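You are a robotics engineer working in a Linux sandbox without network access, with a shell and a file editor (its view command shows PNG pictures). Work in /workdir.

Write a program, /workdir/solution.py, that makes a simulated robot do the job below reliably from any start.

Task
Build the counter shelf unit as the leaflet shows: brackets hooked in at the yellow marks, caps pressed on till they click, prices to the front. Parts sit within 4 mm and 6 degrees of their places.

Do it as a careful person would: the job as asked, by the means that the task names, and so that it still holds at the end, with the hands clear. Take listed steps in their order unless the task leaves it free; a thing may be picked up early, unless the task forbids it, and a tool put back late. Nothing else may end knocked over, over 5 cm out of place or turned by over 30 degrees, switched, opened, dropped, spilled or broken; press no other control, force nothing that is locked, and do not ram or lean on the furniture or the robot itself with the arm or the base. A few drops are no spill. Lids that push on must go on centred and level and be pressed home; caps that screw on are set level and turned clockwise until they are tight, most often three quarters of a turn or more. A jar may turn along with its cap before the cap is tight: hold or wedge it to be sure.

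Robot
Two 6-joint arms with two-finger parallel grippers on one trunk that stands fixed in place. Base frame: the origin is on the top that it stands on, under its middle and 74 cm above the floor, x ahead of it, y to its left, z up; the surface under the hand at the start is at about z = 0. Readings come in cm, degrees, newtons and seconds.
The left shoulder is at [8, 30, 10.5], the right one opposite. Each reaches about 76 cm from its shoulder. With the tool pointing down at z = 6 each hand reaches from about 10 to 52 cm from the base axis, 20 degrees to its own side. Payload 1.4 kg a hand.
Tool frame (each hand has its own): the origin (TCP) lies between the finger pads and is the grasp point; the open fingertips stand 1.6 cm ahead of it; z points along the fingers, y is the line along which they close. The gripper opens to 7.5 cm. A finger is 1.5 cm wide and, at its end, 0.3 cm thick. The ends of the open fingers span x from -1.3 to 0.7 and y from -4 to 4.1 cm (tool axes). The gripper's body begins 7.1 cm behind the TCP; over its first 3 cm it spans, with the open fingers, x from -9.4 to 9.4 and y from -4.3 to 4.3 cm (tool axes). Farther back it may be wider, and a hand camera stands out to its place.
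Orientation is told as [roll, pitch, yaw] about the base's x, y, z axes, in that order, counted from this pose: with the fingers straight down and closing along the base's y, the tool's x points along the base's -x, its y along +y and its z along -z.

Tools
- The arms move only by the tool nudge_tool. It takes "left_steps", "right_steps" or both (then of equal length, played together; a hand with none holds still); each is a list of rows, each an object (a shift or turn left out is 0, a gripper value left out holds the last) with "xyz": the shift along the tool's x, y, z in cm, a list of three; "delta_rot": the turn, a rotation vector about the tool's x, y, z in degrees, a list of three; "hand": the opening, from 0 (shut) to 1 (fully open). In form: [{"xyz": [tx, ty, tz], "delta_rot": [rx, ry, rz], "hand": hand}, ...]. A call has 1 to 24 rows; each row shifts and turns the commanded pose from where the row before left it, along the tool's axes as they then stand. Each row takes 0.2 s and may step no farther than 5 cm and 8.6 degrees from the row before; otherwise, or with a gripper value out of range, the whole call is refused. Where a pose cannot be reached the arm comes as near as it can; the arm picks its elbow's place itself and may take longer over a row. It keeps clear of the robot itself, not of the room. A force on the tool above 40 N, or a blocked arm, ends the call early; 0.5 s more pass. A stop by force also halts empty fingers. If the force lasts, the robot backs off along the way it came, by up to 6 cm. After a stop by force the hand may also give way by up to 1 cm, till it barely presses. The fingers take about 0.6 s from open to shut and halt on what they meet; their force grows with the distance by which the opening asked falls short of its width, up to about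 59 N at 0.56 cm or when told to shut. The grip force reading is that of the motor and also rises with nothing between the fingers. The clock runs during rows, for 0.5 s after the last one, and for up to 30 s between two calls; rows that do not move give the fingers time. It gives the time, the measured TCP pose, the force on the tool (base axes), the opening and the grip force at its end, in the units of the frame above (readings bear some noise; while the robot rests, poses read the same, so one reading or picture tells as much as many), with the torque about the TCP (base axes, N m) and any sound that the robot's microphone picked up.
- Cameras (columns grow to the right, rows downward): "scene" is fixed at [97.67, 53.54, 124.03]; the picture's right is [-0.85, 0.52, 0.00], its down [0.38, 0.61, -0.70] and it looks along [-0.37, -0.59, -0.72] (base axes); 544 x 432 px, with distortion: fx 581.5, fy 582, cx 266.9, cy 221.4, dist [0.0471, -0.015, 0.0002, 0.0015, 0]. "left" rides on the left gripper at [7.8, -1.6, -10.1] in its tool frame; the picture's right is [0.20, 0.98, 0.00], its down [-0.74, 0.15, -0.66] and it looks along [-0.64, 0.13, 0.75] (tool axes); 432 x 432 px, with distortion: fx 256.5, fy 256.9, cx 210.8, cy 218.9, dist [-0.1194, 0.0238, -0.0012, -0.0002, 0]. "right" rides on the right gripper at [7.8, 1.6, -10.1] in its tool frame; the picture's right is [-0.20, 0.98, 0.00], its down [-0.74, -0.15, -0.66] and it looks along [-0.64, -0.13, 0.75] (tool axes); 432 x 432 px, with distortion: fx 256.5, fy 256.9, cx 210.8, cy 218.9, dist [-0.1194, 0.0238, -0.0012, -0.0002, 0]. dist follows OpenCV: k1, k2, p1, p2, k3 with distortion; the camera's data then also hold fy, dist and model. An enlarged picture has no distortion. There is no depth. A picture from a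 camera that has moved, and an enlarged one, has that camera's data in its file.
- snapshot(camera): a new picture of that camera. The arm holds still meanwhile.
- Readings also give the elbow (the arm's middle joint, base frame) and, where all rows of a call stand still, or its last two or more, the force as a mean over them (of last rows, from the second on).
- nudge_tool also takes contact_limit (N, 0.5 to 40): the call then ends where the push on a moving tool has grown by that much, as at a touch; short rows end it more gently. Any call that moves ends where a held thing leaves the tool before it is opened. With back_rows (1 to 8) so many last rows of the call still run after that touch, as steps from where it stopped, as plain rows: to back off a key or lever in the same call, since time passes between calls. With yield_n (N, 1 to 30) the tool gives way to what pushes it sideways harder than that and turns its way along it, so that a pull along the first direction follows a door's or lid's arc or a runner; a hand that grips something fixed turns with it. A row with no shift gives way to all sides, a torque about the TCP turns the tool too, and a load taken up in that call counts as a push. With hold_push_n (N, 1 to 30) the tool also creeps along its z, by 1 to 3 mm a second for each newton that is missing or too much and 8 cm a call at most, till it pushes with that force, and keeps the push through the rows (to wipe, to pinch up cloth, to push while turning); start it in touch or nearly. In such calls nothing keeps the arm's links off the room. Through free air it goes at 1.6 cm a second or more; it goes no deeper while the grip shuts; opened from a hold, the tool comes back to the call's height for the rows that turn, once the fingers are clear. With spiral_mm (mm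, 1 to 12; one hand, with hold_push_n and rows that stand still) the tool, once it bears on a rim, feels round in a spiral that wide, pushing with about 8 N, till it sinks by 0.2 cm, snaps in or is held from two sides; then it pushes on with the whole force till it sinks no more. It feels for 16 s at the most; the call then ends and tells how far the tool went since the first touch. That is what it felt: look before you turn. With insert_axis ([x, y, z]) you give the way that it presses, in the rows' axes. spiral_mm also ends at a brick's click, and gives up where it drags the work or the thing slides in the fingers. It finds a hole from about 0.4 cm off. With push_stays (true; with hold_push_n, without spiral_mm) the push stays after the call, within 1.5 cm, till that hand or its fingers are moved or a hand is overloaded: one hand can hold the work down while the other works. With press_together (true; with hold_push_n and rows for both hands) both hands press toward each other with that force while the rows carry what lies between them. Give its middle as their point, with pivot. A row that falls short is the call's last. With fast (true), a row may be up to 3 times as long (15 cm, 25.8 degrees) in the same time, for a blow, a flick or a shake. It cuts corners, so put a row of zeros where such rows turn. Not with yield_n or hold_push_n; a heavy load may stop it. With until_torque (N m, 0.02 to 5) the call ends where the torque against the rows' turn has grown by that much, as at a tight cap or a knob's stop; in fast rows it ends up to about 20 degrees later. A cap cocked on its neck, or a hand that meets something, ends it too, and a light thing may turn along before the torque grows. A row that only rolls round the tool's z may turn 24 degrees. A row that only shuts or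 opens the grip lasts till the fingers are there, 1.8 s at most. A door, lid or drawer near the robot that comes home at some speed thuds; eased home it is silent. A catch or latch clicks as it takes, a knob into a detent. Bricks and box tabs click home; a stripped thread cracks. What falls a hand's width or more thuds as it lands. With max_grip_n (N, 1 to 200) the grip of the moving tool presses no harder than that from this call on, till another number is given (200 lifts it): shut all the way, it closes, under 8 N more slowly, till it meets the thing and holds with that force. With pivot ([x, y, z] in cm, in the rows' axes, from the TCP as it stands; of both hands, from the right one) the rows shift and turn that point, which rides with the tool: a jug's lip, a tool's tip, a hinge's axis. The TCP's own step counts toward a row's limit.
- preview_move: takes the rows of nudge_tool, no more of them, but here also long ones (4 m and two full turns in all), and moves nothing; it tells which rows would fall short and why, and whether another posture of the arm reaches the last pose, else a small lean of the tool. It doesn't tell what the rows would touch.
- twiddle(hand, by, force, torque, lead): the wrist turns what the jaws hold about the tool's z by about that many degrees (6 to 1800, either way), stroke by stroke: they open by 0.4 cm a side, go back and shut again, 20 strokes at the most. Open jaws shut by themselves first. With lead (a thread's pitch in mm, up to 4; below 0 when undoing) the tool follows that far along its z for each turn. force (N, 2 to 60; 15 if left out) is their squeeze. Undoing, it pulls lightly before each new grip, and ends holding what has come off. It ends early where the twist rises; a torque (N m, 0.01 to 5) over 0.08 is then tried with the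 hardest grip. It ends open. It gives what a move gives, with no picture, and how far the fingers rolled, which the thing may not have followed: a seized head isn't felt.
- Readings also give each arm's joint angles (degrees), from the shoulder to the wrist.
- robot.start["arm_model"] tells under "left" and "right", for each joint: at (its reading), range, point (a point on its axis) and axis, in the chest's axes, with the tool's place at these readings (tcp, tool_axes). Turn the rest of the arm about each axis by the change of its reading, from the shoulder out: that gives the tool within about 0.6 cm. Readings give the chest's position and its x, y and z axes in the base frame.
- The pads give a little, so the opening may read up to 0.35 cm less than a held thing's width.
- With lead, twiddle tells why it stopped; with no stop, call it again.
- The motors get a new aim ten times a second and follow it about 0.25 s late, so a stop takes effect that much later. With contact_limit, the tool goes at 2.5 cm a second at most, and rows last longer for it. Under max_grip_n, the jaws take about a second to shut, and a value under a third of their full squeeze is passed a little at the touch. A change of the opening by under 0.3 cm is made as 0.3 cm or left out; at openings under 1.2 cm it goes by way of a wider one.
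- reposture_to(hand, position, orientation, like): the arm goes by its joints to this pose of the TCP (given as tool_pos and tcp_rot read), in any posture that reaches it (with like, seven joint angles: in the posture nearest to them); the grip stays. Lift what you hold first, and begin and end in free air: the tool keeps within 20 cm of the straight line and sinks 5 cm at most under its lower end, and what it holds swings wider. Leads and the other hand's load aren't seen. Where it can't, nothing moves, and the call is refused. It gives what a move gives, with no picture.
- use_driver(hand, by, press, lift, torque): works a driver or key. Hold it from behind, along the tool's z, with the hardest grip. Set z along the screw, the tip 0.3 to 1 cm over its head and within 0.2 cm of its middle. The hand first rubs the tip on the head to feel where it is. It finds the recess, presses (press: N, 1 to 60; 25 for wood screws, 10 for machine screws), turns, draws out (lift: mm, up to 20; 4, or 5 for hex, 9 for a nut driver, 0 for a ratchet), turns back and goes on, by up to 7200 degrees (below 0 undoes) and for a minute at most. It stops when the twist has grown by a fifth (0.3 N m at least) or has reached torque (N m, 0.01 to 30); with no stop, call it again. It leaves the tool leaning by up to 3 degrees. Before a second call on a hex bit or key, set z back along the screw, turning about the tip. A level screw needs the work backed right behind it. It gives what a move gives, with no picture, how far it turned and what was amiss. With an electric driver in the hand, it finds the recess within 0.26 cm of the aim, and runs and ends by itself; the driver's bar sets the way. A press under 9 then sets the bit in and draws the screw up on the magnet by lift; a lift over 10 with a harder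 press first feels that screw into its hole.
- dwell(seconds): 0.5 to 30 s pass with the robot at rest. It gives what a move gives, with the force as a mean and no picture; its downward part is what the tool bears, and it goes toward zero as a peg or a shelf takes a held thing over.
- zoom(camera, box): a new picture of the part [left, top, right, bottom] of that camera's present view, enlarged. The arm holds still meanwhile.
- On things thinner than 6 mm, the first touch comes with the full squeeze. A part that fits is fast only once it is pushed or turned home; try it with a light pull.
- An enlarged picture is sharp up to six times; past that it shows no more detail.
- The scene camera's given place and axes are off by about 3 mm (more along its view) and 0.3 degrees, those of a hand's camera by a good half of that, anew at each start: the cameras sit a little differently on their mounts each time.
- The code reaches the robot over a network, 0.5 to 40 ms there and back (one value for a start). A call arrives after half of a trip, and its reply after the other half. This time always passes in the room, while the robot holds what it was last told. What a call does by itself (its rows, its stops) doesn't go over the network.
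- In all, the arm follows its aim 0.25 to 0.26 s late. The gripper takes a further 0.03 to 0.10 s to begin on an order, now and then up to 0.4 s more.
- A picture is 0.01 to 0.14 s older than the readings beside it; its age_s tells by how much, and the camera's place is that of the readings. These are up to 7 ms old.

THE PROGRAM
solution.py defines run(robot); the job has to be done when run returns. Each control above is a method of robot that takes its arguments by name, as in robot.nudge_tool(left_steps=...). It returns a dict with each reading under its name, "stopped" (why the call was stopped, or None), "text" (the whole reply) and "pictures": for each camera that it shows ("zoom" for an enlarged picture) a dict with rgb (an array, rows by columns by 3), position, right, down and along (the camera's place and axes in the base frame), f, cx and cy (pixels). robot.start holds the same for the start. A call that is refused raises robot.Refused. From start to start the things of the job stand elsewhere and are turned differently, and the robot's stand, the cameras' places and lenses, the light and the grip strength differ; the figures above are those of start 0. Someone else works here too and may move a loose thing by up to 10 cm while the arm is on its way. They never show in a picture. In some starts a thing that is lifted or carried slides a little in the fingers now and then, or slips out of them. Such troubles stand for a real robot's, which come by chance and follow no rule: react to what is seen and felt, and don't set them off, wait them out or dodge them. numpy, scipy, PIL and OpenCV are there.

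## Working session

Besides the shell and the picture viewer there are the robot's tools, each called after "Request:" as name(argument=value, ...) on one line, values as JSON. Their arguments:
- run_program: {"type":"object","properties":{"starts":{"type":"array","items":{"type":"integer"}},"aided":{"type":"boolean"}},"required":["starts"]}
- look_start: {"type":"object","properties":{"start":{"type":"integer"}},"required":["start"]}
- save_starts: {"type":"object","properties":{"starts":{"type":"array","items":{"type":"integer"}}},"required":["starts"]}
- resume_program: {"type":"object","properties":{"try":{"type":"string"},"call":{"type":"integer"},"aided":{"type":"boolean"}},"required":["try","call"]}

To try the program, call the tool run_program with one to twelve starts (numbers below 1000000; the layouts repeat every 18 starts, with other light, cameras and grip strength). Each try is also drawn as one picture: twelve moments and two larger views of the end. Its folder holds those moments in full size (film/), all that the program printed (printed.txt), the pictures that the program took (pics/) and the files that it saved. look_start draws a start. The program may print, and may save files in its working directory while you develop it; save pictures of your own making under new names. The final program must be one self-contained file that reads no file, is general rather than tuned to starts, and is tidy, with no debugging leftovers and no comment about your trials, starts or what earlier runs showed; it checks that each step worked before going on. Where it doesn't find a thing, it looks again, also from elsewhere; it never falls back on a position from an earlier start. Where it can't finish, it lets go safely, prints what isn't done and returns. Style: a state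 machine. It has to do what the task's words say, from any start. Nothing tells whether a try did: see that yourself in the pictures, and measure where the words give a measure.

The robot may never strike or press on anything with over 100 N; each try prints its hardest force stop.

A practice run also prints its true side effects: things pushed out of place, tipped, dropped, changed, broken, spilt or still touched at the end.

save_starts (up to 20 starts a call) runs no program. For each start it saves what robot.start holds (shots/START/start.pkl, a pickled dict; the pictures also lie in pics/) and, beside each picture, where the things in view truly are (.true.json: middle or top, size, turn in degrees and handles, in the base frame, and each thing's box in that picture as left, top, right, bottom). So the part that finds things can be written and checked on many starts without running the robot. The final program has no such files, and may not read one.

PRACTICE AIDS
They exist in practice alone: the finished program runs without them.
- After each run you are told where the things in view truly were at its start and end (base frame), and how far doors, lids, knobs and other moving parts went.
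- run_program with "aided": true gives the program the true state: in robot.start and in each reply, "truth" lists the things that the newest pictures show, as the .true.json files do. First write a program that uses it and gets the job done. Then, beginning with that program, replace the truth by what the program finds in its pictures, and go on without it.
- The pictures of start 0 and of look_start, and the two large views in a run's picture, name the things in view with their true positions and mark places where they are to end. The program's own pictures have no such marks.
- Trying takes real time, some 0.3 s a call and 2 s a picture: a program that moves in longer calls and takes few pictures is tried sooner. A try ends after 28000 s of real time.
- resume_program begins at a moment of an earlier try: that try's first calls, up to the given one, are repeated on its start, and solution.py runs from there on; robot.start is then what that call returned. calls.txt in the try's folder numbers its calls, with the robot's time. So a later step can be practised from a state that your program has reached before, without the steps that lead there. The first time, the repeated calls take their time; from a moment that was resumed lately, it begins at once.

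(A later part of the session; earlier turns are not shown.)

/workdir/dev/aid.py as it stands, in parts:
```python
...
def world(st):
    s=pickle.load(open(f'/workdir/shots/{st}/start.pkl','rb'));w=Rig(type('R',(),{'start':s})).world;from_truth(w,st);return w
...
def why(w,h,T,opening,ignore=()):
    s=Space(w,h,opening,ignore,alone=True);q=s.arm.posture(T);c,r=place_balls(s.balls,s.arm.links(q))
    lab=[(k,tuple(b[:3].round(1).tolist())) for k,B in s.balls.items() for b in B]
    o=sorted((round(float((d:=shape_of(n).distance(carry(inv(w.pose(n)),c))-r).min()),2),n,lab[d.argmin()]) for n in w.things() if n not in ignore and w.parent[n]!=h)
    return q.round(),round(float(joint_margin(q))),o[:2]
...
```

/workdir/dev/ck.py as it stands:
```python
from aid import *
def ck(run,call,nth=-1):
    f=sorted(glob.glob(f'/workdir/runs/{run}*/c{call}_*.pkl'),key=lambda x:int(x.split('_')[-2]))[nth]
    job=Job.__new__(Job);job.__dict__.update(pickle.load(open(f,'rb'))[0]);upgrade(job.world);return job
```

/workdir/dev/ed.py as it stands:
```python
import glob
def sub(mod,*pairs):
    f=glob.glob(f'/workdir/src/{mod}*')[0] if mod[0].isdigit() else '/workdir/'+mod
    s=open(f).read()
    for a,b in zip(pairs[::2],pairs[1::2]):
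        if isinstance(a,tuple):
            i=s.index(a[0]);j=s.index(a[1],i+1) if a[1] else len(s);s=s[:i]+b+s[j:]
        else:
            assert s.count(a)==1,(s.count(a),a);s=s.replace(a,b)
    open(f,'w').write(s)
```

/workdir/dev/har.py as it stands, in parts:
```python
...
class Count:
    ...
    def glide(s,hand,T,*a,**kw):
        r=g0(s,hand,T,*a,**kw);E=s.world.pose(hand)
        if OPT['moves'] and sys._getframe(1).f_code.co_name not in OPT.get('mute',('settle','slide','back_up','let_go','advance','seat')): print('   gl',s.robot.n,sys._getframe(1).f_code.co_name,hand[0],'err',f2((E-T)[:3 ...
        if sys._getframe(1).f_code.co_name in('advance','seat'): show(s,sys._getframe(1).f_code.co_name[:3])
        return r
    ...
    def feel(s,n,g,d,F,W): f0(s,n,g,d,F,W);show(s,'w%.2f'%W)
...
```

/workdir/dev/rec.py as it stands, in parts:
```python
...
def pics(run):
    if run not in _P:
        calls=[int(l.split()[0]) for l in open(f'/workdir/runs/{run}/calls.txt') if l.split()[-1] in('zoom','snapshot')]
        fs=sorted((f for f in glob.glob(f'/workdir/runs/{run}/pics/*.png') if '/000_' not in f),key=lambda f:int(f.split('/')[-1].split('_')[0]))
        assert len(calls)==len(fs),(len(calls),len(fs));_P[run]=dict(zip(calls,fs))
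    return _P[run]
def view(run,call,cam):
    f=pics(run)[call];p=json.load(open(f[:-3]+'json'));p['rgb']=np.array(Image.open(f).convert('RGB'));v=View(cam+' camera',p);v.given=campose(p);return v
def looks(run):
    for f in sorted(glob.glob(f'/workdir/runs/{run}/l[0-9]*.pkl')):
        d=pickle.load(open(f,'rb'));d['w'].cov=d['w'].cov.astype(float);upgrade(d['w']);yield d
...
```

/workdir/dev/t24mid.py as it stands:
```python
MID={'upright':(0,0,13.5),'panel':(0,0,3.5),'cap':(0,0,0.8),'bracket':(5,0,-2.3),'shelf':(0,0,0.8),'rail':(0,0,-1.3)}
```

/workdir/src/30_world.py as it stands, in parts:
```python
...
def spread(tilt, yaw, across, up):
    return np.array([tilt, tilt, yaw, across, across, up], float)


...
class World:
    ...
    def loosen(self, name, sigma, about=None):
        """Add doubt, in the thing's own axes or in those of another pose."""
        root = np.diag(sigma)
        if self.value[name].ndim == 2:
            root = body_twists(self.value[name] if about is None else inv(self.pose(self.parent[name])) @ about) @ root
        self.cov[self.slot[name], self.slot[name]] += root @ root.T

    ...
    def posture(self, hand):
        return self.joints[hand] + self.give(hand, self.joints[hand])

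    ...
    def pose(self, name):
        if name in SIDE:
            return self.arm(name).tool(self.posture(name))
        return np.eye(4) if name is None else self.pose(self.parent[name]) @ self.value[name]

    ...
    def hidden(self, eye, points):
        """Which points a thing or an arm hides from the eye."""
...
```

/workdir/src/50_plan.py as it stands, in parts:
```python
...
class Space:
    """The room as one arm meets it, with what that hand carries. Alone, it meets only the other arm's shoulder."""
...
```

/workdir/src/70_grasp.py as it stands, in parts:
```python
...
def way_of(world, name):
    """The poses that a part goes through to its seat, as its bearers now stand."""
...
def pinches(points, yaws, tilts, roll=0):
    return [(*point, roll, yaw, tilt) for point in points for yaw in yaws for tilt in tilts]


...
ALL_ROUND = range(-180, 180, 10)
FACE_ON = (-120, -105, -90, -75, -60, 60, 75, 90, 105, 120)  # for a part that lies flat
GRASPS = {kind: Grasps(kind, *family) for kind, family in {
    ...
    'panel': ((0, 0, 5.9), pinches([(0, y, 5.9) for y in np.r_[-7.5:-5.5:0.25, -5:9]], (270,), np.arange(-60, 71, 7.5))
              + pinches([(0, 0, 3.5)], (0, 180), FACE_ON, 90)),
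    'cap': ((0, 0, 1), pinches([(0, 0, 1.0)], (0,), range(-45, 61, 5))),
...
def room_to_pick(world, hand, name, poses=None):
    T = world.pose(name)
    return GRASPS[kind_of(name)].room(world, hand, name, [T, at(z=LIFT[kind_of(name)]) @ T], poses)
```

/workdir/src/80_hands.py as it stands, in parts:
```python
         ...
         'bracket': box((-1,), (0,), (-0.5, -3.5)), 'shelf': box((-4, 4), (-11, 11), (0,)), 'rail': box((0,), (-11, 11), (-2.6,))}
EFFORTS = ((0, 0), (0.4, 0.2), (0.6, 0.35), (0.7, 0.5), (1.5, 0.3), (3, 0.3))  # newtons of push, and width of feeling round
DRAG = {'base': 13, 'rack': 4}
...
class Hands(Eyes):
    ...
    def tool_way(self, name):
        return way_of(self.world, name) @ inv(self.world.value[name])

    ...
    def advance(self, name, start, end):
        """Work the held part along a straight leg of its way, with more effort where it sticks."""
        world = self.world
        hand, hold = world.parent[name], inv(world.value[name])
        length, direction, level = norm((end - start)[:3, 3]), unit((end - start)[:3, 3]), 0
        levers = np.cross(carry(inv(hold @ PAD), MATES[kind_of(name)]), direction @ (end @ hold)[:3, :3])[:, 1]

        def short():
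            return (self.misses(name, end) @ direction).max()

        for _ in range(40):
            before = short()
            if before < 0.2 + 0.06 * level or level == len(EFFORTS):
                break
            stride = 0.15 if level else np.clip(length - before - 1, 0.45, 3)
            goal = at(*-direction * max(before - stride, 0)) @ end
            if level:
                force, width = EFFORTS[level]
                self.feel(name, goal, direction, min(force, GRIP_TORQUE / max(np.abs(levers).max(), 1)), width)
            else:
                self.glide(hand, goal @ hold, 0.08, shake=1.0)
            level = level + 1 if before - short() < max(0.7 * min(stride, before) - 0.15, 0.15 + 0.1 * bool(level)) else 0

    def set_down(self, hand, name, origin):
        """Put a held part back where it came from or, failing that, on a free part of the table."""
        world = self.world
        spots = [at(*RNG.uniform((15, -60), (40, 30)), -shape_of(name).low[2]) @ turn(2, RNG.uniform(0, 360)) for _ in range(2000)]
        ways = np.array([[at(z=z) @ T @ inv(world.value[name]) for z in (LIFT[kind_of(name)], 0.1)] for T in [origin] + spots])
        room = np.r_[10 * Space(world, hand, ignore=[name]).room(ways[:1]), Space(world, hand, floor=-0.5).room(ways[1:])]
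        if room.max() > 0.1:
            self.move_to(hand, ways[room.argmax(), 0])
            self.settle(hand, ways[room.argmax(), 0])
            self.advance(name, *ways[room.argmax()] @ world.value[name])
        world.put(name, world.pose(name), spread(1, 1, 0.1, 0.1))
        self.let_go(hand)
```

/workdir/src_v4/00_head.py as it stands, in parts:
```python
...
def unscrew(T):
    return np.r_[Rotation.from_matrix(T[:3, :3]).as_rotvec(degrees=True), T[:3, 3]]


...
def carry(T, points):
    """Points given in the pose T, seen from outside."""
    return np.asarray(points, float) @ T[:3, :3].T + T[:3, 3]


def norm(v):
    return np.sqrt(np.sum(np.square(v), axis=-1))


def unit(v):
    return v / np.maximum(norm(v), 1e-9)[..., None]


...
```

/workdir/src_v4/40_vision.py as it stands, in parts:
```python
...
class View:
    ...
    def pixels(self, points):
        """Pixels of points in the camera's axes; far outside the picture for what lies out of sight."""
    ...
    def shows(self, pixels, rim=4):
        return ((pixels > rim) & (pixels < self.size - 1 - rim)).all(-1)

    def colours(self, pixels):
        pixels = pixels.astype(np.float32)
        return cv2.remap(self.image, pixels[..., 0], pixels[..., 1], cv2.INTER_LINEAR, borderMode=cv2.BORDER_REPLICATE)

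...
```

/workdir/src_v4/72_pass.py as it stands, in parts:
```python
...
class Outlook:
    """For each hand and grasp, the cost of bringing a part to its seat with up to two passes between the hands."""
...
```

```bash
cd /workdir; ./tr 063 40 130 | grep -v "upright 1: "
```

```text
## 063_start145
330 panel 1: pick: emulated slip 0.1
353 panel 1: Find 360 panel 1 True 99  57.1 -11.6   4.  tilt 0
414 panel 1:   ! 416 None heard: thud
486 panel 3: pick: emulated slip 2.1
502 panel 3: Find 509 panel 3 True 96  57.9 -18.1   3.9 tilt 0
583 cap 1: pick: emulated slip 0.0
604 cap 1: Find 611 cap 1 True 99  52.7 -30.6   1.3 tilt 2
661 cap 2: Truth 671 cap 2 in None off by -1.2  5.5 -0.1 at 50.0, -31.3, 1.3 tilt 0
661 cap 2: pick: the cap 2 is not where it was thought to be
671 cap 2:   search 676 scene cap 2 93 91 (50.1 -31.4 -118.6)
671 cap 2: Find 680 cap 2 True 95  50.2 -31.4   1.2 tilt 1
728 bracket 1: pick: emulated slip 0.9
749 bracket 1: Find 756 bracket 1 True 93  50.5 -40.3   3.5 tilt 1
847 bracket 2: pick: emulated slip 0.4
864 bracket 2: Find 871 bracket 2 True 91  50.6 -44.4   3.9 tilt 5
936 shelf 1: pick: emulated slip 0.5
956 shelf 1: Find 963 shelf 1 True 96  41.3 -59.2   2.3 tilt 0
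1026 rail 1: pick: emulated slip 1.4
1045 rail 1: Truth 1049 rail 1 in None off by  0.2  1.4 -0.8 at 56.5, -9.7, 2.5 tilt 90
1045 rail 1: Find 1053 rail 1 True 74 98 98 98 96 87 85 74 87 73 80 56.6 -9.8  2.5 tilt 89
1110 bracket 3: pick: emulated slip 1.5
1126 bracket 3: Find 1133 bracket 3 True 91  50.7 -44.5   3.8 tilt 5
1185 bracket 4: pick: emulated slip 0.7
1202 bracket 4: Find 1209 bracket 4 True 94  50.3 -40.5   3.5 tilt 0
1317 shelf 2: Truth 1319 shelf 2 in left off by -0.4  1.  -0.3 at 50.9, 13.3, 23.0 tilt 87
1371 rail 2: pick: emulated slip 0.6
1390 rail 2: Truth 1393 rail 2 in None off by  0.8 -0.2  0.  at 55.9, -9.7, 2.5 tilt 90
1390 rail 2: Find 1397 rail 2 True 78 99 84 79 83 87 68 80 79 99 77 56.  -9.7  2.5 tilt 90
1451 rail 2: enter: the rail 2 does not go in
1477 rail 2: enter: the rail 2 does not go in
1507 rail 2: enter: the rail 2 does not go in
1535 rail 2: enter: the rail 2 does not go in
1566 rail 2: enter: the rail 2 does not go in
1599 rail 2: enter: the rail 2 does not go in
1628 rail 2: enter: the rail 2 does not go in
1656 rail 2: enter: the rail 2 does not go in
1668 rail 2: END rail 2 
## 063_start146
284 panel 1: pick: emulated slip 0.0
305 panel 1: Find 312 panel 1 True 93 47.  -1.5  3.9 tilt 4
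345 panel 1: enter: the panel 1 does not go in
433 panel 2: enter: the panel 2 does not go in
487 panel 3: pick: emulated slip 3.0
502 panel 3: Find 509 panel 3 True 97 47.4 -8.4  3.9 tilt 0
559 cap 1: pick: emulated slip 0.3
580 cap 1: Find 588 cap 1 True 99  43.7 -15.5   1.3 tilt 1
689 bracket 1: pick: emulated slip 0.5
705 bracket 1: Find 712 bracket 1 True 95  46.1 -25.6   3.5 tilt 1
780 bracket 2: pick: emulated slip 0.8
796 bracket 2: Truth 799 bracket 2 in None off by  0.  -0.2 -0.8 at 45.8, -33.8, 4.3 tilt 1
796 bracket 2: Find 803 bracket 2 True 71 91 88 80 91 74  45.9 -33.5   4.7 tilt 2
796 bracket 2: Truth 803 bracket 2 in None off by 0.1 0.3 0.4 at 45.8, -33.8, 4.3 tilt 1
868 shelf 1: pick: emulated slip 1.6
883 shelf 1: Find 890 shelf 1 True 92  35.5 -49.3   2.2 tilt 0
954 rail 1: pick: emulated slip -0.7
972 rail 1:   search 981 scene rack 89 99 52 58 48 (46.6 0.2 3.0)
972 rail 1: Truth 981 rail 1 in None off by -0.  -1.  -0.8 at 46.7, 2.6, 2.5 tilt 90
972 rail 1: Find 985 rail 1 True 66 81 98 75 73 62 79 74 81 77 73 46.6  2.5  2.5 tilt 89
985 rail 1: pick: the left fingers do not get to the rail 1
1000 rail 1:   search 1009 scene rack 81 99 59 58 (46.7 0.8 3.0)
1000 rail 1: Truth 1009 rail 2 in None off by -1.3  0.4  0.  at 47.8, 2.1, 2.5 tilt 90
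1000 rail 1: Find 1013 rail 1 True 96 46.4  5.1  1.7 tilt 2
1013 rail 1: Truth 1019 rail 2 in None off by -0.6  0.3  1.9 at 47.8, 2.1, 2.5 tilt 90
1013 rail 1: Truth 1021 rail 2 in None off by -0.4  0.5  0.9 at 47.8, 2.1, 2.5 tilt 90
1026 rail 1: Truth 1028 rail 1 in left off by 0.2 0.2 0.7 at 46.5, 5.1, 5.7 tilt 2
1059 bracket 3:   search 1065 scene rack 76 99 50 61 62 (46.7 0.7 3.0)
1059 bracket 3: pick: emulated slip -0.8
1081 bracket 3: Find 1088 bracket 3 True 89  45.7 -30.2   3.5 tilt 0
1134 bracket 4: pick: emulated slip 1.5
1149 bracket 4: Truth 1152 bracket 4 in None off by  6.6 -0.2  1.2 at 39.2, -38.4, 2.3 tilt 10
1149 bracket 4: Find 1156 bracket 4 True 39 86 53 43 44 53 53 55 84 47 53  39.  -38.5   2.2 tilt 10
1259 shelf 2: offer: something holds the left arm back
1308 rail 2: pick: emulated slip -0.7
1327 rail 2: Truth 1330 rail 2 in None off by -0.6  0.6 -0.  at 48.3, 1.4, 2.5 tilt 90
1327 rail 2: Find 1334 rail 2 True 96 48.1  1.3  2.5 tilt 89
1390 rail 2: enter: the rail 2 does not go in
1422 rail 2: enter: the rail 2 does not go in
1450 rail 2: enter: the rail 2 does not go in
## 063_start147
333 upright 2: Truth 343 panel 3 in rack off by  0.7 -0.3  0.3 at 47.5, -22.5, 3.9 tilt 0
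333 upright 2: Truth 343 panel 2 in rack off by  0.7 -0.4  0.2 at 47.1, -19.2, 3.9 tilt 0
333 upright 2: Truth 343 panel 1 in rack off by  0.8 -0.3  0.1 at 46.6, -16.0, 3.9 tilt 0
333 upright 2: Truth 343 rail 1 in rack off by  0.7 -0.5 -0.1 at 46.2, -12.7, 1.7 tilt 0
333 upright 2: Truth 343 rail 2 in rack off by  0.7 -0.5 -0.3 at 45.8, -9.5, 1.7 tilt 0
350 upright 2: Truth 359 shelf 2 in board off by  0.2 -1.1 -0.1 at 31.5, -76.7, 2.3 tilt 0
350 upright 2: Truth 362 shelf 1 in board off by  0.2 -0.9 -0.  at 31.5, -64.3, 2.3 tilt 0
404 panel 1:   search 409 scene board 95 94 76 94 (31.6 -70.5 90.1)
404 panel 1: pick: emulated slip 0.0
427 panel 1: Find 435 panel 1 True 96  46.7 -16.1   3.8 tilt 2
553 panel 3: pick: emulated slip 3.0
571 panel 3:   search 579 scene cap 1 82 43 31 30 33 NONE
571 panel 3: Truth 579 panel 3 in None off by 0.  3.3 1.7 at 47.6, -25.8, 2.2 tilt 90
571 panel 3: Find 583 panel 3 True 49 74 67 98 98 76 70 68 71 83 66  47.5 -25.7   2.2 tilt 89
583 panel 3: pick: no hand can take the panel 3
584 panel 3: Find 591 panel 3 True 96  47.5 -25.8   2.1 tilt 89
591 panel 3: pick: no hand can take the panel 3
592 panel 3: Find 599 panel 3 True 98  47.5 -25.8   2.2 tilt 89
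599 panel 3: pick: no hand can take the panel 3
600 panel 3: Find 607 panel 3 True 99  47.5 -25.8   2.3 tilt 89
607 panel 3: pick: no hand can take the panel 3
608 panel 3: Find 615 panel 3 True 98  47.5 -25.8   2.2 tilt 90
615 panel 3: pick: no hand can take the panel 3
616 panel 3: Find 623 panel 3 True 95  47.5 -25.8   2.2 tilt 89
## 063_start148
284 panel 1: pick: emulated slip 0.0
301 panel 1: Find 308 panel 1 True 98 47.3 -6.7  4.  tilt 0
437 panel 3: pick: emulated slip 3.0
455 panel 3: Truth 458 panel 3 in None off by -0.  -0.6 -1.5 at 47.8, -12.7, 5.5 tilt 0
455 panel 3: Find 462 panel 3 True 81 96 88 85 91 96 86 83 85 84  47.9 -12.8   5.5 tilt 0
517 cap 1: Truth 526 cap 1 in None off by -5.4 -2.1 -0.1 at 49.8, -23.0, 1.3 tilt 0
517 cap 1: pick: emulated slip 0.3
534 cap 1:   search 539 scene cap 2 98 98 (49.8 -23.1 -118.6)
534 cap 1: Find 543 cap 1 True 99  44.4 -25.    1.3 tilt 1
616 cap 2: Truth 623 shelf 2 in board off by -0.4 -0.9 -0.1 at 36.5, -66.7, 2.3 tilt 0
616 cap 2: Truth 623 shelf 1 in board off by -0.2 -0.9 -0.  at 36.5, -54.3, 2.3 tilt 0
652 bracket 1:   search 656 scene board 95 98 81 (36.6 -60.4 90.1)
652 bracket 1: pick: emulated slip 0.5
674 bracket 1: Find 681 bracket 1 True 94  45.5 -34.6   3.5 tilt 1
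768 bracket 2: pick: emulated slip 0.8
785 bracket 2: Truth 788 bracket 2 in None off by  0.2 -0.6 -0.8 at 45.0, -38.2, 4.3 tilt 1
785 bracket 2: Find 792 bracket 2 True 77 95 84 95 73  45.  -38.2   4.2 tilt 0
859 shelf 1: pick: emulated slip 1.6
875 shelf 1: Find 882 shelf 1 True 97  36.6 -54.2   2.2 tilt 1
953 rail 1: pick: emulated slip -0.7
974 rail 1: Truth 977 rail 1 in None off by  0.  -0.7 -0.8 at 46.8, -2.6, 2.5 tilt 90
974 rail 1: Find 981 rail 1 True 57 91 98 94 82 87 81 79 88 82 91 46.8 -2.5  2.5 tilt 90
981 rail 1: pick: the left fingers do not get to the rail 1
997 rail 1: Find 1006 rail 1 True 97 46.5  0.   1.7 tilt 2
1006 rail 1: pick: the left fingers do not get to the rail 1
1020 rail 1:   search 1027 scene rack 86 98 (46.9 -3.7 4.2)
1020 rail 1: Truth 1027 rail 2 in None off by -0.2  1.2 -0.  at 47.1, -3.6, 2.5 tilt 90
1020 rail 1: Find 1031 rail 1 True 98 46.5  0.5  1.7 tilt 2
1031 rail 1: Truth 1040 rail 2 in None off by -0.2  1.2 -0.9 at 47.1, -3.6, 2.5 tilt 90
1047 rail 1: Truth 1054 shelf 2 in board off by  0.3 -2.2 -0.  at 36.5, -66.7, 2.3 tilt 0
1061 rail 1: Truth 1068 shelf 2 in board off by -0.  -1.7 -0.  at 36.5, -66.7, 2.3 tilt 0
1080 bracket 3:   search 1083 scene board 94 98 (36.6 -60.5 90.1)
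1080 bracket 3: pick: emulated slip -0.8
1101 bracket 3: Find 1110 bracket 3 True 91  45.6 -34.7   3.5 tilt 0
1163 bracket 4: pick: emulated slip 1.5
1182 bracket 4: Find 1189 bracket 4 True 97  45.3 -43.1   3.5 tilt 1
1205 bracket 4: Truth 1216 rail 2 in None off by -0.4  1.3 -2.5 at 47.1, -3.7, 2.5 tilt 90
1292 shelf 2: offer: something holds the left arm back
1337 rail 2: pick: no hand can take the rail 2
```

```bash
cd /workdir; ./tr 063_start146 80 130 | tail -7; ./tr 063_start148 80 130 | tail -8; ./lr 063_start146 1462 1510 120 | grep -v "^ adv\|^ w0" | tail -22
```

```text
1308 rail 2: pick: emulated slip -0.7
1327 rail 2: Truth 1330 rail 2 in None off by -0.6  0.6 -0.  at 48.3, 1.4, 2.5 tilt 90
1327 rail 2: Find 1334 rail 2 True 96 48.1  1.3  2.5 tilt 89
1390 rail 2: enter: the rail 2 does not go in
1422 rail 2: enter: the rail 2 does not go in
1450 rail 2: enter: the rail 2 does not go in
1535  t2339: END  
1338 rail 2: Find 1347 rail 2 True 0 98 84 99 99 96 0 84 79 95 99 47.2 -3.6  2.5 tilt 91
1347 rail 2: pick: emulated slip -0.7
1366 rail 2: Find 1375 rail 2 True 99 47.6 -3.2  2.5 tilt 89
1425 rail 2:   ! 1427 stopped in row 5 (right hand): the held thing left the tool; the commanded pose is now the measured one 
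1425 rail 2: hand_over: the right arm stopped: stopped in row 5 (right hand): the held thing left the tool; the commanded pose is 
1428 rail 2: Truth 1431 rail 2 in None off by -2.8  7.9  1.9 at 45.3, -4.6, 2.5 tilt 90
1428 rail 2: Find 1435 rail 2 True 34 98 98 76 99 81 87 93 87 74 83 45.3 -4.6  2.3 tilt 90
1531  t2333: END  
 see 1468 rail 2 93/90 moved -0.25 0.39 0.17 -0.09 0.06 -0.05
== 1468 offer rail 2 t2243 cpu479
 see 1477 rail 2 97/93 moved 0.27 -0.63 -0.16 -0.01 -0.00 0.06
 see 1484 rail 2 95/90 moved 0.05 0.15 0.08 0.01 -0.02 -0.04
== 1484 enter rail 2 t2262 cpu481
 see 1496 rail 2 81/85 82/86 82/85 82/85 moved -0.27 0.44 0.08 0.00 -0.01 -0.07
== 1496 seat rail 2 t2286 cpu484
 sea 1499 F4.0 part 0.31 0.04 0.06 | 0.1 -0.8 -0.2
 sea 1500 F8.0 part 0.25 0.06 -0.09 | -0.3 -0.4 -0.2
 sea 1501 F0.0 part 0.29 0.08 0.14 | 0.2 -0.5 -0.2
 see 1504 rail 2 84/85 84/86 82/86 84/86 moved -0.07 0.19 0.05 -0.00 0.03 0.03
== 1504 release rail 2 t2299 cpu486
== 1506 inspect rail 2 t2305 cpu486
 see 1509 rail 2 77/83 78/84 79/85 77/85 moved 0.04 0.35 0.03 0.28 0.07 -0.21
== 1509 return_rack t2305 cpu488
 reach left rack -3. 8.17 3.3 0. 0. 0. -27. 49. 54. 78. -2. -32.
 see 1517 rack 93/89 moved -0.10 -0.08 0.06 -0.02 0.01 0.00
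 see 1523 rack 91 moved -0.02 -0.07 0.02 -0.00 0.03 -0.00
 gl 1524 reach l err -0.16 0.06 0.07 | 0.18 0.05 0.30 F -1. 0. -0. 
 grip 1525 left 4.98 50.2
 gl 1530 relax l err 0.19 0.05 -0.03 | -0.05 -0.26 0.28 F -1. 1. -1. 
 see 1534 rack 92/89 moved -0.11 -0.05 0.44 0.35 0.12 -0.01
```

```bash
cd /workdir && ls runs/063_start145 | grep -E "^v1(39|4[0-5])" | tr '\n' ' '; cat dev/rec.py
```

```text
v1397.jpg v1403.jpg v1405.jpg v141.jpg v1411.jpg v1418.jpg v1425.jpg v1433.jpg v1442.jpg v1451.jpg from t22 import *
from t24mid import MID
MID['base']=(0,0,2.55)
_P={}
def pics(run):
    if run not in _P:
        calls=[int(l.split()[0]) for l in open(f'/workdir/runs/{run}/calls.txt') if l.split()[-1] in('zoom','snapshot')]
        fs=sorted((f for f in glob.glob(f'/workdir/runs/{run}/pics/*.png') if '/000_' not in f),key=lambda f:int(f.split('/')[-1].split('_')[0]))
        assert len(calls)==len(fs),(len(calls),len(fs));_P[run]=dict(zip(calls,fs))
    return _P[run]
def view(run,call,cam):
    f=pics(run)[call];p=json.load(open(f[:-3]+'json'));p['rgb']=np.array(Image.open(f).convert('RGB'));v=View(cam+' camera',p);v.given=campose(p);return v
def looks(run):
    for f in sorted(glob.glob(f'/workdir/runs/{run}/l[0-9]*.pkl')):
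        d=pickle.load(open(f,'rb'));d['w'].cov=d['w'].cov.astype(float);upgrade(d['w']);yield d
def to_truth(w,truth):
    for root in [n for n in kit(w) if w.parent[n] is None]:
        A,B,Y=[],[],[]
        for n in [root]+w.riders(root):
            T=[t for t in truth if KIND.get(t['name'])==kind_of(n)]
            if T:
                p=carry(w.pose(n),MID[kind_of(n)]);t=min(T,key=lambda t:norm(t['centre']-p))
                if norm(t['centre']-p)<1.7: A.append(p[0]+1j*p[1]);B.append(t['centre'][0]+1j*t['centre'][1]);Y.append((t['yaw']-yaw_of(w.pose(n))+45)%90-45)
        if not A: w.value.pop(root) if not w.riders(root) else None;continue
        A,B=np.array(A),np.array(B);a=np.angle(((B-B.mean())*(A-A.mean()).conj()).sum()+30*np.exp(1j*np.radians(Y[0])))
        w.value[root]=at(B.mean().real,B.mean().imag)@turn(2,np.degrees(a))@at(-A.mean().real,-A.mean().imag)@w.value[root]
```

```bash
cd /workdir && cat > dev/t44.py <<'E'
from rec import *
import sys
# unwrap the four long faces of the rail from the best views
best={}
for run in ('057_start143','057_start141','057_start134'):
    for d in looks(run):
        if not d['name'].startswith('rail'): continue
        w=d['w'];T=w.pose(d['name'])
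        for k,c in enumerate(d['cameras']):
            e=carry(inv(T),w.pose(c+' camera')[:3,3])-(0,0,-1.3)
            for face,n in dict(front=(1,0,0),back=(-1,0,0),top=(0,0,1),bottom=(0,0,-1)).items():
                s=unit(e)@n*(581*6 if c=='scene' else 256*3)/norm(e)*(unit(e)@n>0)*(unit(e)@n)
                if s>best.get((face,run),(0,))[0]: best[face,run]=s,d,k,c
rows=[]
for face in('front','back','top','bottom'):
  for (f,run),(s,d,k,c) in best.items():
    if f!=face: continue
    w=copy.deepcopy(d['w']);n=d['name'];V=[view(run,d['n']+1+i,x) for i,x in enumerate(d['cameras'])]
    w.loosen(n,spread(.5,.5,.1,.1));fit(w,V,[n],[m for m in kit(w) if m!=n]);v=V[k]
    a,y=np.meshgrid(np.arange(-.4,(3 if face in('front','back') else 1.32),.025),np.arange(-12.5,12.5,.025),indexing='ij')
    P=np.stack(dict(front=(a*0+.46,y,-a),back=(a*0-.46,y,-a),top=(a-.46,y,a*0),bottom=(a-.46,y,a*0-2.6))[face],-1)
    rows+=[v.colours(v.pixels(carry(inv(w.pose(v.camera))@w.pose(n),P))),np.zeros((3,1000,3))];print(face,run,c,round(s,1))
cv2.imwrite('/workdir/tmp/a.png',np.vstack(rows)[...,::-1].clip(0,255).astype(np.uint8))
E
python dev/t44.py
```

```text
front 057_start143 scene 2.9
front 057_start141 scene 9.5
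front 057_start134 scene 14.2
back 057_start143 right 13.0
back 057_start141 scene 12.3
back 057_start134 right 16.0
top 057_start143 left 18.1
top 057_start141 left 25.4
top 057_start134 scene 22.7
bottom 057_start143 right 0.1
bottom 057_start141 right 0.0
```

View /workdir/tmp/a.png

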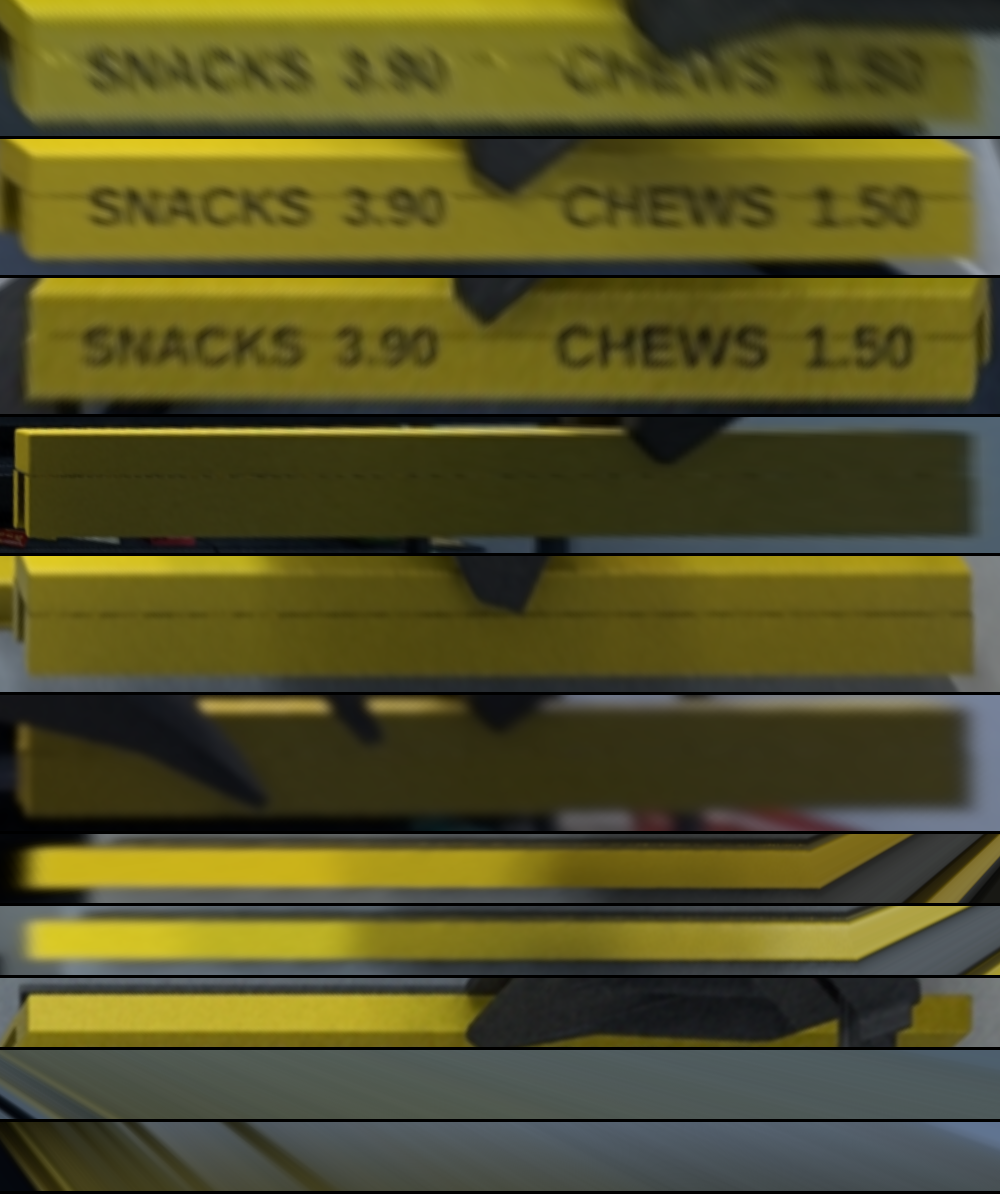

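```bash
cd /workdir && cat >> src/45_search.py <<'E'


def is_turned_over(world, view, name):
    """Whether a rail shows print on what is taken for its back, or none on what is taken for its front."""
    camera = inv(world.pose(name)) @ world.pose(view.camera)
    line = box((0.47 * np.sign(camera[0, 3]),), np.arange(-10, 10, 0.1), (-1.3,))
    pixels = view.pixels(carry(inv(camera), line))
    seen = view.shows(pixels) & ~world.hidden(world.pose(view.camera)[:3, 3], carry(world.pose(name), line))
    if seen.mean() < 0.5 or abs(unit(camera[:3, 3])[0]) < 0.4:
        return None
    shade = np.log(view.colours(pixels[None, seen])[0, :, :2].sum(1) + 20)
    return (np.percentile(np.abs(shade[3:] - shade[:-3]), 70) > 0.06) != (camera[0, 3] > 0)
E
cat > dev/t44.py <<'E'
from rec import *
R={1:[],-1:[]}
for run in [r.split('/')[-1] for r in sorted(glob.glob('/workdir/runs/05[67]*'))]:
    for d in looks(run):
        if not d['name'].startswith('rail') or d['state'] not in('bring','inspect'): continue
        w=d['w'];n=d['name']
        for k,c in enumerate(d['cameras']):
            camera=inv(w.pose(n))@w.pose(c+' camera');s=int(np.sign(camera[0,3]))
            if abs(unit(camera[:3,3])[0])<.4: continue
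            v=view(run,d['n']+1+k,c);line=box((.47*s,),np.arange(-10,10,.1),(-1.3,));px=v.pixels(carry(inv(camera),line))
            seen=v.shows(px)&~w.hidden(w.pose(v.camera)[:3,3],carry(w.pose(n),line))
            if seen.mean()<.5: continue
            sh=np.log(v.colours(px[None,seen])[0,:,:2].sum(1)+20);R[s].append(np.percentile(np.abs(sh[3:]-sh[:-3]),70))
for s in R: print(s,len(R[s]),np.percentile(R[s],[0,5,25,50,75,95,100]).round(3))
E
python dev/t44.py
./lr 063_start146 345 380 110 | head -16; ./lr 063_start146 1225 1275 120 | grep -v "see\|grip"; ./lr 063_start148 1260 1305 120 | grep -v "see\|grip"
```

```text
== 345 enter panel 1 t512 cpu102
 adv 346 F0.0 part 0.02 0.10 21.80 | 0.6 -0.3 -0.1
 w0.20 347 F0.4 part 0.02 -0.09 21.77 | -0.2 -0.3 0.2
 w0.35 348 F0.6 part 0.02 -0.11 21.58 | -0.3 -0.2 0.3
 w0.50 349 F0.6 part 0.04 -0.08 21.43 | -0.2 0.0 0.2
 w0.30 350 F0.6 part 0.04 -0.10 21.21 | -0.5 -0.1 0.2
 w0.30 351 F0.6 part 0.12 -0.01 21.14 | -0.0 0.1 0.3
 see 354 panel 1 96/92 moved -0.01 0.03 0.13 -0.11 0.04 -0.01
enter: the panel 1 does not go in
== 354 recover panel 1 t540 cpu103
 gl 355 relax r err 0.01 -0.00 0.01 | 0.01 -0.07 -0.04 F -0. 0. -1. 
 gl 356 recover r err 0.09 -0.04 0.08 | -0.00 0.21 -0.07 F 0. 2. 1. 
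== 356 bring panel 1 t544 cpu103
 see 358 panel 1 98/96 moved -0.15 0.12 0.09 -0.03 0.01 -0.03
== 358 offer panel 1 t544 cpu104
 see 367 panel 1 99/95 moved 0.25 -0.25 0.01 0.09 0.06 0.01
== 1236 bring shelf 2 t1891 cpu439
== 1238 hand_over shelf 2 t1891 cpu440
 reach left shelf 2 4.98 6.5 1.4 0. 270. 65. -56. 27. 95. -24. -11. 65.
 gl 1254 reach l err -0.08 0.06 0.01 | 0.03 -0.01 0.16 F -1. 0. -0. 
== 1257 bring shelf 2 t1921 cpu442
== 1259 offer shelf 2 t1921 cpu443
 gl 1264 relax l err 0.79 0.48 -0.10 | 1.09 -1.15 2.19 F 2. -1. -2. 
offer: something holds the left arm back
== 1264 recover shelf 2 t1934 cpu444
 gl 1265 relax l err 0.23 0.28 -0.16 | 0.61 -0.18 0.79 F -1. -0. -1. 
== 1265 bring shelf 2 t1935 cpu444
== 1267 offer shelf 2 t1935 cpu445
== 1273 bring shelf 2 t1962 cpu439
== 1275 hand_over shelf 2 t1962 cpu440
 reach left shelf 2 4.98 6.5 1.4 0. 270. 65. -59. 24. 96. -17. -21. 28.
 gl 1287 reach l err -0.16 0.14 -0.08 | -0.04 0.11 0.34 F 0. 1. 0. 
== 1290 bring shelf 2 t1986 cpu442
== 1292 offer shelf 2 t1986 cpu442
 gl 1297 relax l err 0.16 0.34 -0.37 | 0.98 0.11 0.70 F 1. -0. -2. 
offer: something holds the left arm back
== 1297 recover shelf 2 t1998 cpu444
== 1297 bring shelf 2 t1998 cpu444
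== 1299 offer shelf 2 t1998 cpu445Traceback (most recent call last):
  File "/workdir/dev/t44.py", line 10, in <module>
    v=view(run,d['n']+1+k,c);line=box((.47*s,),np.arange(-10,10,.1),(-1.3,));px=v.pixels(carry(inv(camera),line))
  File "/workdir/dev/rec.py", line 12, in view
    f=pics(run)[call];p=json.load(open(f[:-3]+'json'));p['rgb']=np.array(Image.open(f).convert('RGB'));v=View(cam+' camera',p);v.given=campose(p);return v
      ~~~~~~~~~^^^^^^
KeyError: 981
```

```bash
cd /workdir && cat > dev/t39.py <<'E'
from ck import *
job=ck('063_start147',583);w=job.world;n=job.todo[0];G=GRASPS['panel'];k=G.rows[:,3]>0;print(G.rows[k][:,4:].T)
o=Outlook(w,n,100)
for h in SIDE: print(h,room_to_pick(w,h,n)[0][k].round(1),o.costs[h][k].round(1))
print(why(w,'right',w.pose(n)@G.poses[k][2],7.5,[n]),why(w,'right',w.pose(n)@G.poses[k][7],7.5,[n]))
E
python dev/t39.py; ./lr 063_start145 385 417 110 | cut -c1-70 | tail -22
```

```text
[[   0.    0.    0.    0.    0.    0.    0.    0.    0.    0.  180.  180.  180.  180.  180.  180.  180.  180.  180.  180.]
 [-120. -105.  -90.  -75.  -60.   60.   75.   90.  105.  120. -120. -105.  -90.  -75.  -60.   60.   75.   90.  105.  120.]]
right [-20.8 -20.7 -18.3 -21.3 -21.5 -20.8 -20.7 -18.3 -21.3 -21.5 -12.3  -9.1  -1.3  -0.5  -0.5 -12.3  -9.1  -1.3  -0.5  -0.5] [0.8 0.7 0.7 0.7 0.7 0.7 0.7 0.7 0.8 0.8 0.8 0.7 0.7 0.7 0.7 0.7 0.7 0.7 0.8 0.8]
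left [-2.9 -2.9 -2.9 -4.8 -7.6 -2.9 -2.9 -2.9 -4.8 -7.6 -6.9 -4.3 -2.9 -2.9 -2.9 -6.9 -4.3 -2.9 -2.9 -2.9] [0.8 0.7 0.7 0.7 0.7 0.7 0.7 0.7 0.8 0.8 0.8 0.7 0.7 0.7 0.7 0.7 0.7 0.7 0.8 0.8]
(array([  5.,  26.,  96.,  60.,   0., 181.]), -63, [(-0.61, 'mount right', (1, (0.0, 0.0, 0.0))), (-0.43, 'rack', (6, (0.3, -3.9, 1.3)))]) (array([   5.,  128.,   14., -140.,   -2., -173.]), -55, [(-1.11, 'rack', (6, (-2.2, -4.4, -1.8))), (-0.99, 'tray', (2, (-6.5, 0.0, 1.5)))])
== 396 enter panel 1 t611 cpu115
 adv 397 F0.0 part 0.03 -0.16 21.83 | 0.4 -0.2 0.1
 adv 398 F0.0 part -0.04 -0.03 21.43 | 0.0 -0.1 0.2
 adv 399 F0.0 part -0.08 -0.05 21.22 | 0.6 0.1 0.2
 w0.20 400 F0.4 part -0.11 -0.20 21.26 | -0.1 -0.1 0.1
 w0.35 401 F0.6 part -0.01 -0.09 21.04 | -0.1 0.0 0.2
 w0.50 402 F0.6 part -0.15 -0.22 20.85 | -0.3 0.2 0.4
 w0.30 403 F0.6 part -0.00 -0.12 20.65 | -0.2 -0.0 0.2
 w0.30 404 F0.6 part -0.04 -0.09 20.47 | -0.3 -0.0 0.4
 see 407 panel 1 98/95 moved 0.18 0.01 -0.21 0.03 0.03 -0.02
== 407 seat panel 1 t641 cpu117
 adv 408 F0.0 part -0.10 -0.08 20.31 | -0.0 0.1 -0.0
 adv 409 F0.0 part -0.06 -0.15 20.08 | 0.4 0.0 -0.1
 w0.20 410 F0.4 part -0.01 0.02 20.12 | 0.3 -0.1 0.1
 w0.35 411 F0.6 part -0.02 -0.23 20.05 | -0.0 -0.3 0.2
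 w0.50 412 F0.6 part -0.07 -0.12 19.95 | -0.1 -0.0 0.1
 w0.30 413 F0.6 part -0.07 -0.09 19.75 | -0.2 -0.1 -0.1
 w0.30 414 F0.6 part -0.02 -0.13 19.54 | -0.3 -0.1 0.1
== 414 release panel 1 t670 cpu117
 gl 415 relax r err 0.02 -0.01 -0.01 | -0.00 0.13 0.01 F -1. -0. -1. 
 ! 416 None heard: thud
```

```bash
cd /workdir && cat > /tmp/e.py <<'E'
import sys;sys.path.insert(0,'/workdir/dev')
from ed import sub
sub('70',"pinches([(0, 0, 3.5)], (0, 180), FACE_ON, 90)","pinches([(0.55, y, 3.5) for y in (-4, 0, 4)], (0, 180), FACE_ON, 90)",
"FACE_ON = (-120, -105, -90, -75, -60, 60, 75, 90, 105, 120)","FACE_ON = np.r_[-120:-59:10, 60:121:10]")
sub('80',"EFFORTS = ((0, 0), (0.4","EFFORTS = ((0.4",
"length, direction, level = norm((end - start)[:3, 3]), unit((end - start)[:3, 3]), 0","length, direction, level, stuck = norm((end - start)[:3, 3]), unit((end - start)[:3, 3]), 0, False",
("            if before < 0.2 + 0.06 * level","    def set_down"),'''            if before < 0.2 + 0.06 * (level + stuck) or level == len(EFFORTS):
                break
            stride = 0.15 if stuck else np.clip(length - before - 1, 0.45, 3)
            goal = at(*-direction * max(before - stride, 0)) @ end
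            if stuck:
                force, width = EFFORTS[level]
                self.feel(name, goal, direction, min(force, GRIP_TORQUE / max(np.abs(levers).max(), 1)), width)
                stuck, level = before - short() < 0.13, (level + 1) * (before - short() < 0.25)
            else:
                self.glide(hand, goal @ hold, 0.08, shake=1.0)
                stuck = before - short() < max(0.7 * min(stride, before) - 0.15, 0.15)
                level *= stuck

''')
sub('dev/t44.py',"if abs(unit(camera[:3,3])[0])<.4: continue","if abs(unit(camera[:3,3])[0])<.4 or d['n']+1+k not in pics(run): continue")
E
python /tmp/e.py; python dev/t44.py; cat > dev/t39.py <<'E'
from ck import *
job=ck('063_start147',583);w=job.world;n=job.todo[0];G=GRASPS['panel'];k=G.rows[:,3]>0
for h in SIDE: print(h,np.sort(room_to_pick(w,h,n)[0][k])[-5:].round(1))
for r,c in(('063_start146',1264),('063_start148',1297)):
    job=ck(r,c);w=job.world;n=job.todo[0];h='left'
    print(why(w,h,w.pose(h),.25,['mount left']),unscrew(inv(way_of(w,n)[0])@w.pose(n)).round(1),w.arm(h).posture(job.tool_way(n)[0]).round(),Space(w,h).gap(w.posture(h)))
E
python dev/t39.py; sed -n '1260,1265p' runs/063_start146/calls.txt
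```

```text
1 38 [0.03 0.1  0.3  0.34 0.4  0.44 0.44]
-1 37 [0.01 0.01 0.01 0.02 0.03 0.05 0.08]
right [0.1 0.1 0.1 0.1 0.1]
left [-2.9 -2.9 -2.9 -2.9 -2.9]
(array([-30., -19., 103.,  45.,  35.,  31.]), 27, [(-0.0, 'bracket 3', (6, (-5.4, -9.3, 16.9))), (2.23, 'bracket 4', (6, (3.4, -9.1, -1.6)))]) [ 4.9 -8.2 12.1  7.6  0.   0.4] [-30. -23. 109.  48.  50.  33.] [-0.]
(array([-25., -19., 100.,  53.,  43.,  40.]), 26, [(0.6, 'bracket 3', (6, (-6.8, -8.4, 18.7))), (1.8, 'bracket 4', (6, (3.3, -9.1, -1.5)))]) [ 4.7 -8.2  8.5  6.3  1.8  0.6] [-29. -21. 107.  51.  51.  36.] [0.6]
1260 1922.8 s reposture_to
1261 1925.9 s nudge_tool
1262 1928.1 s reposture_to
1263 1932.7 s nudge_tool
1264 1934.0 s nudge_tool
1265 1935.1 s nudge_tool
```

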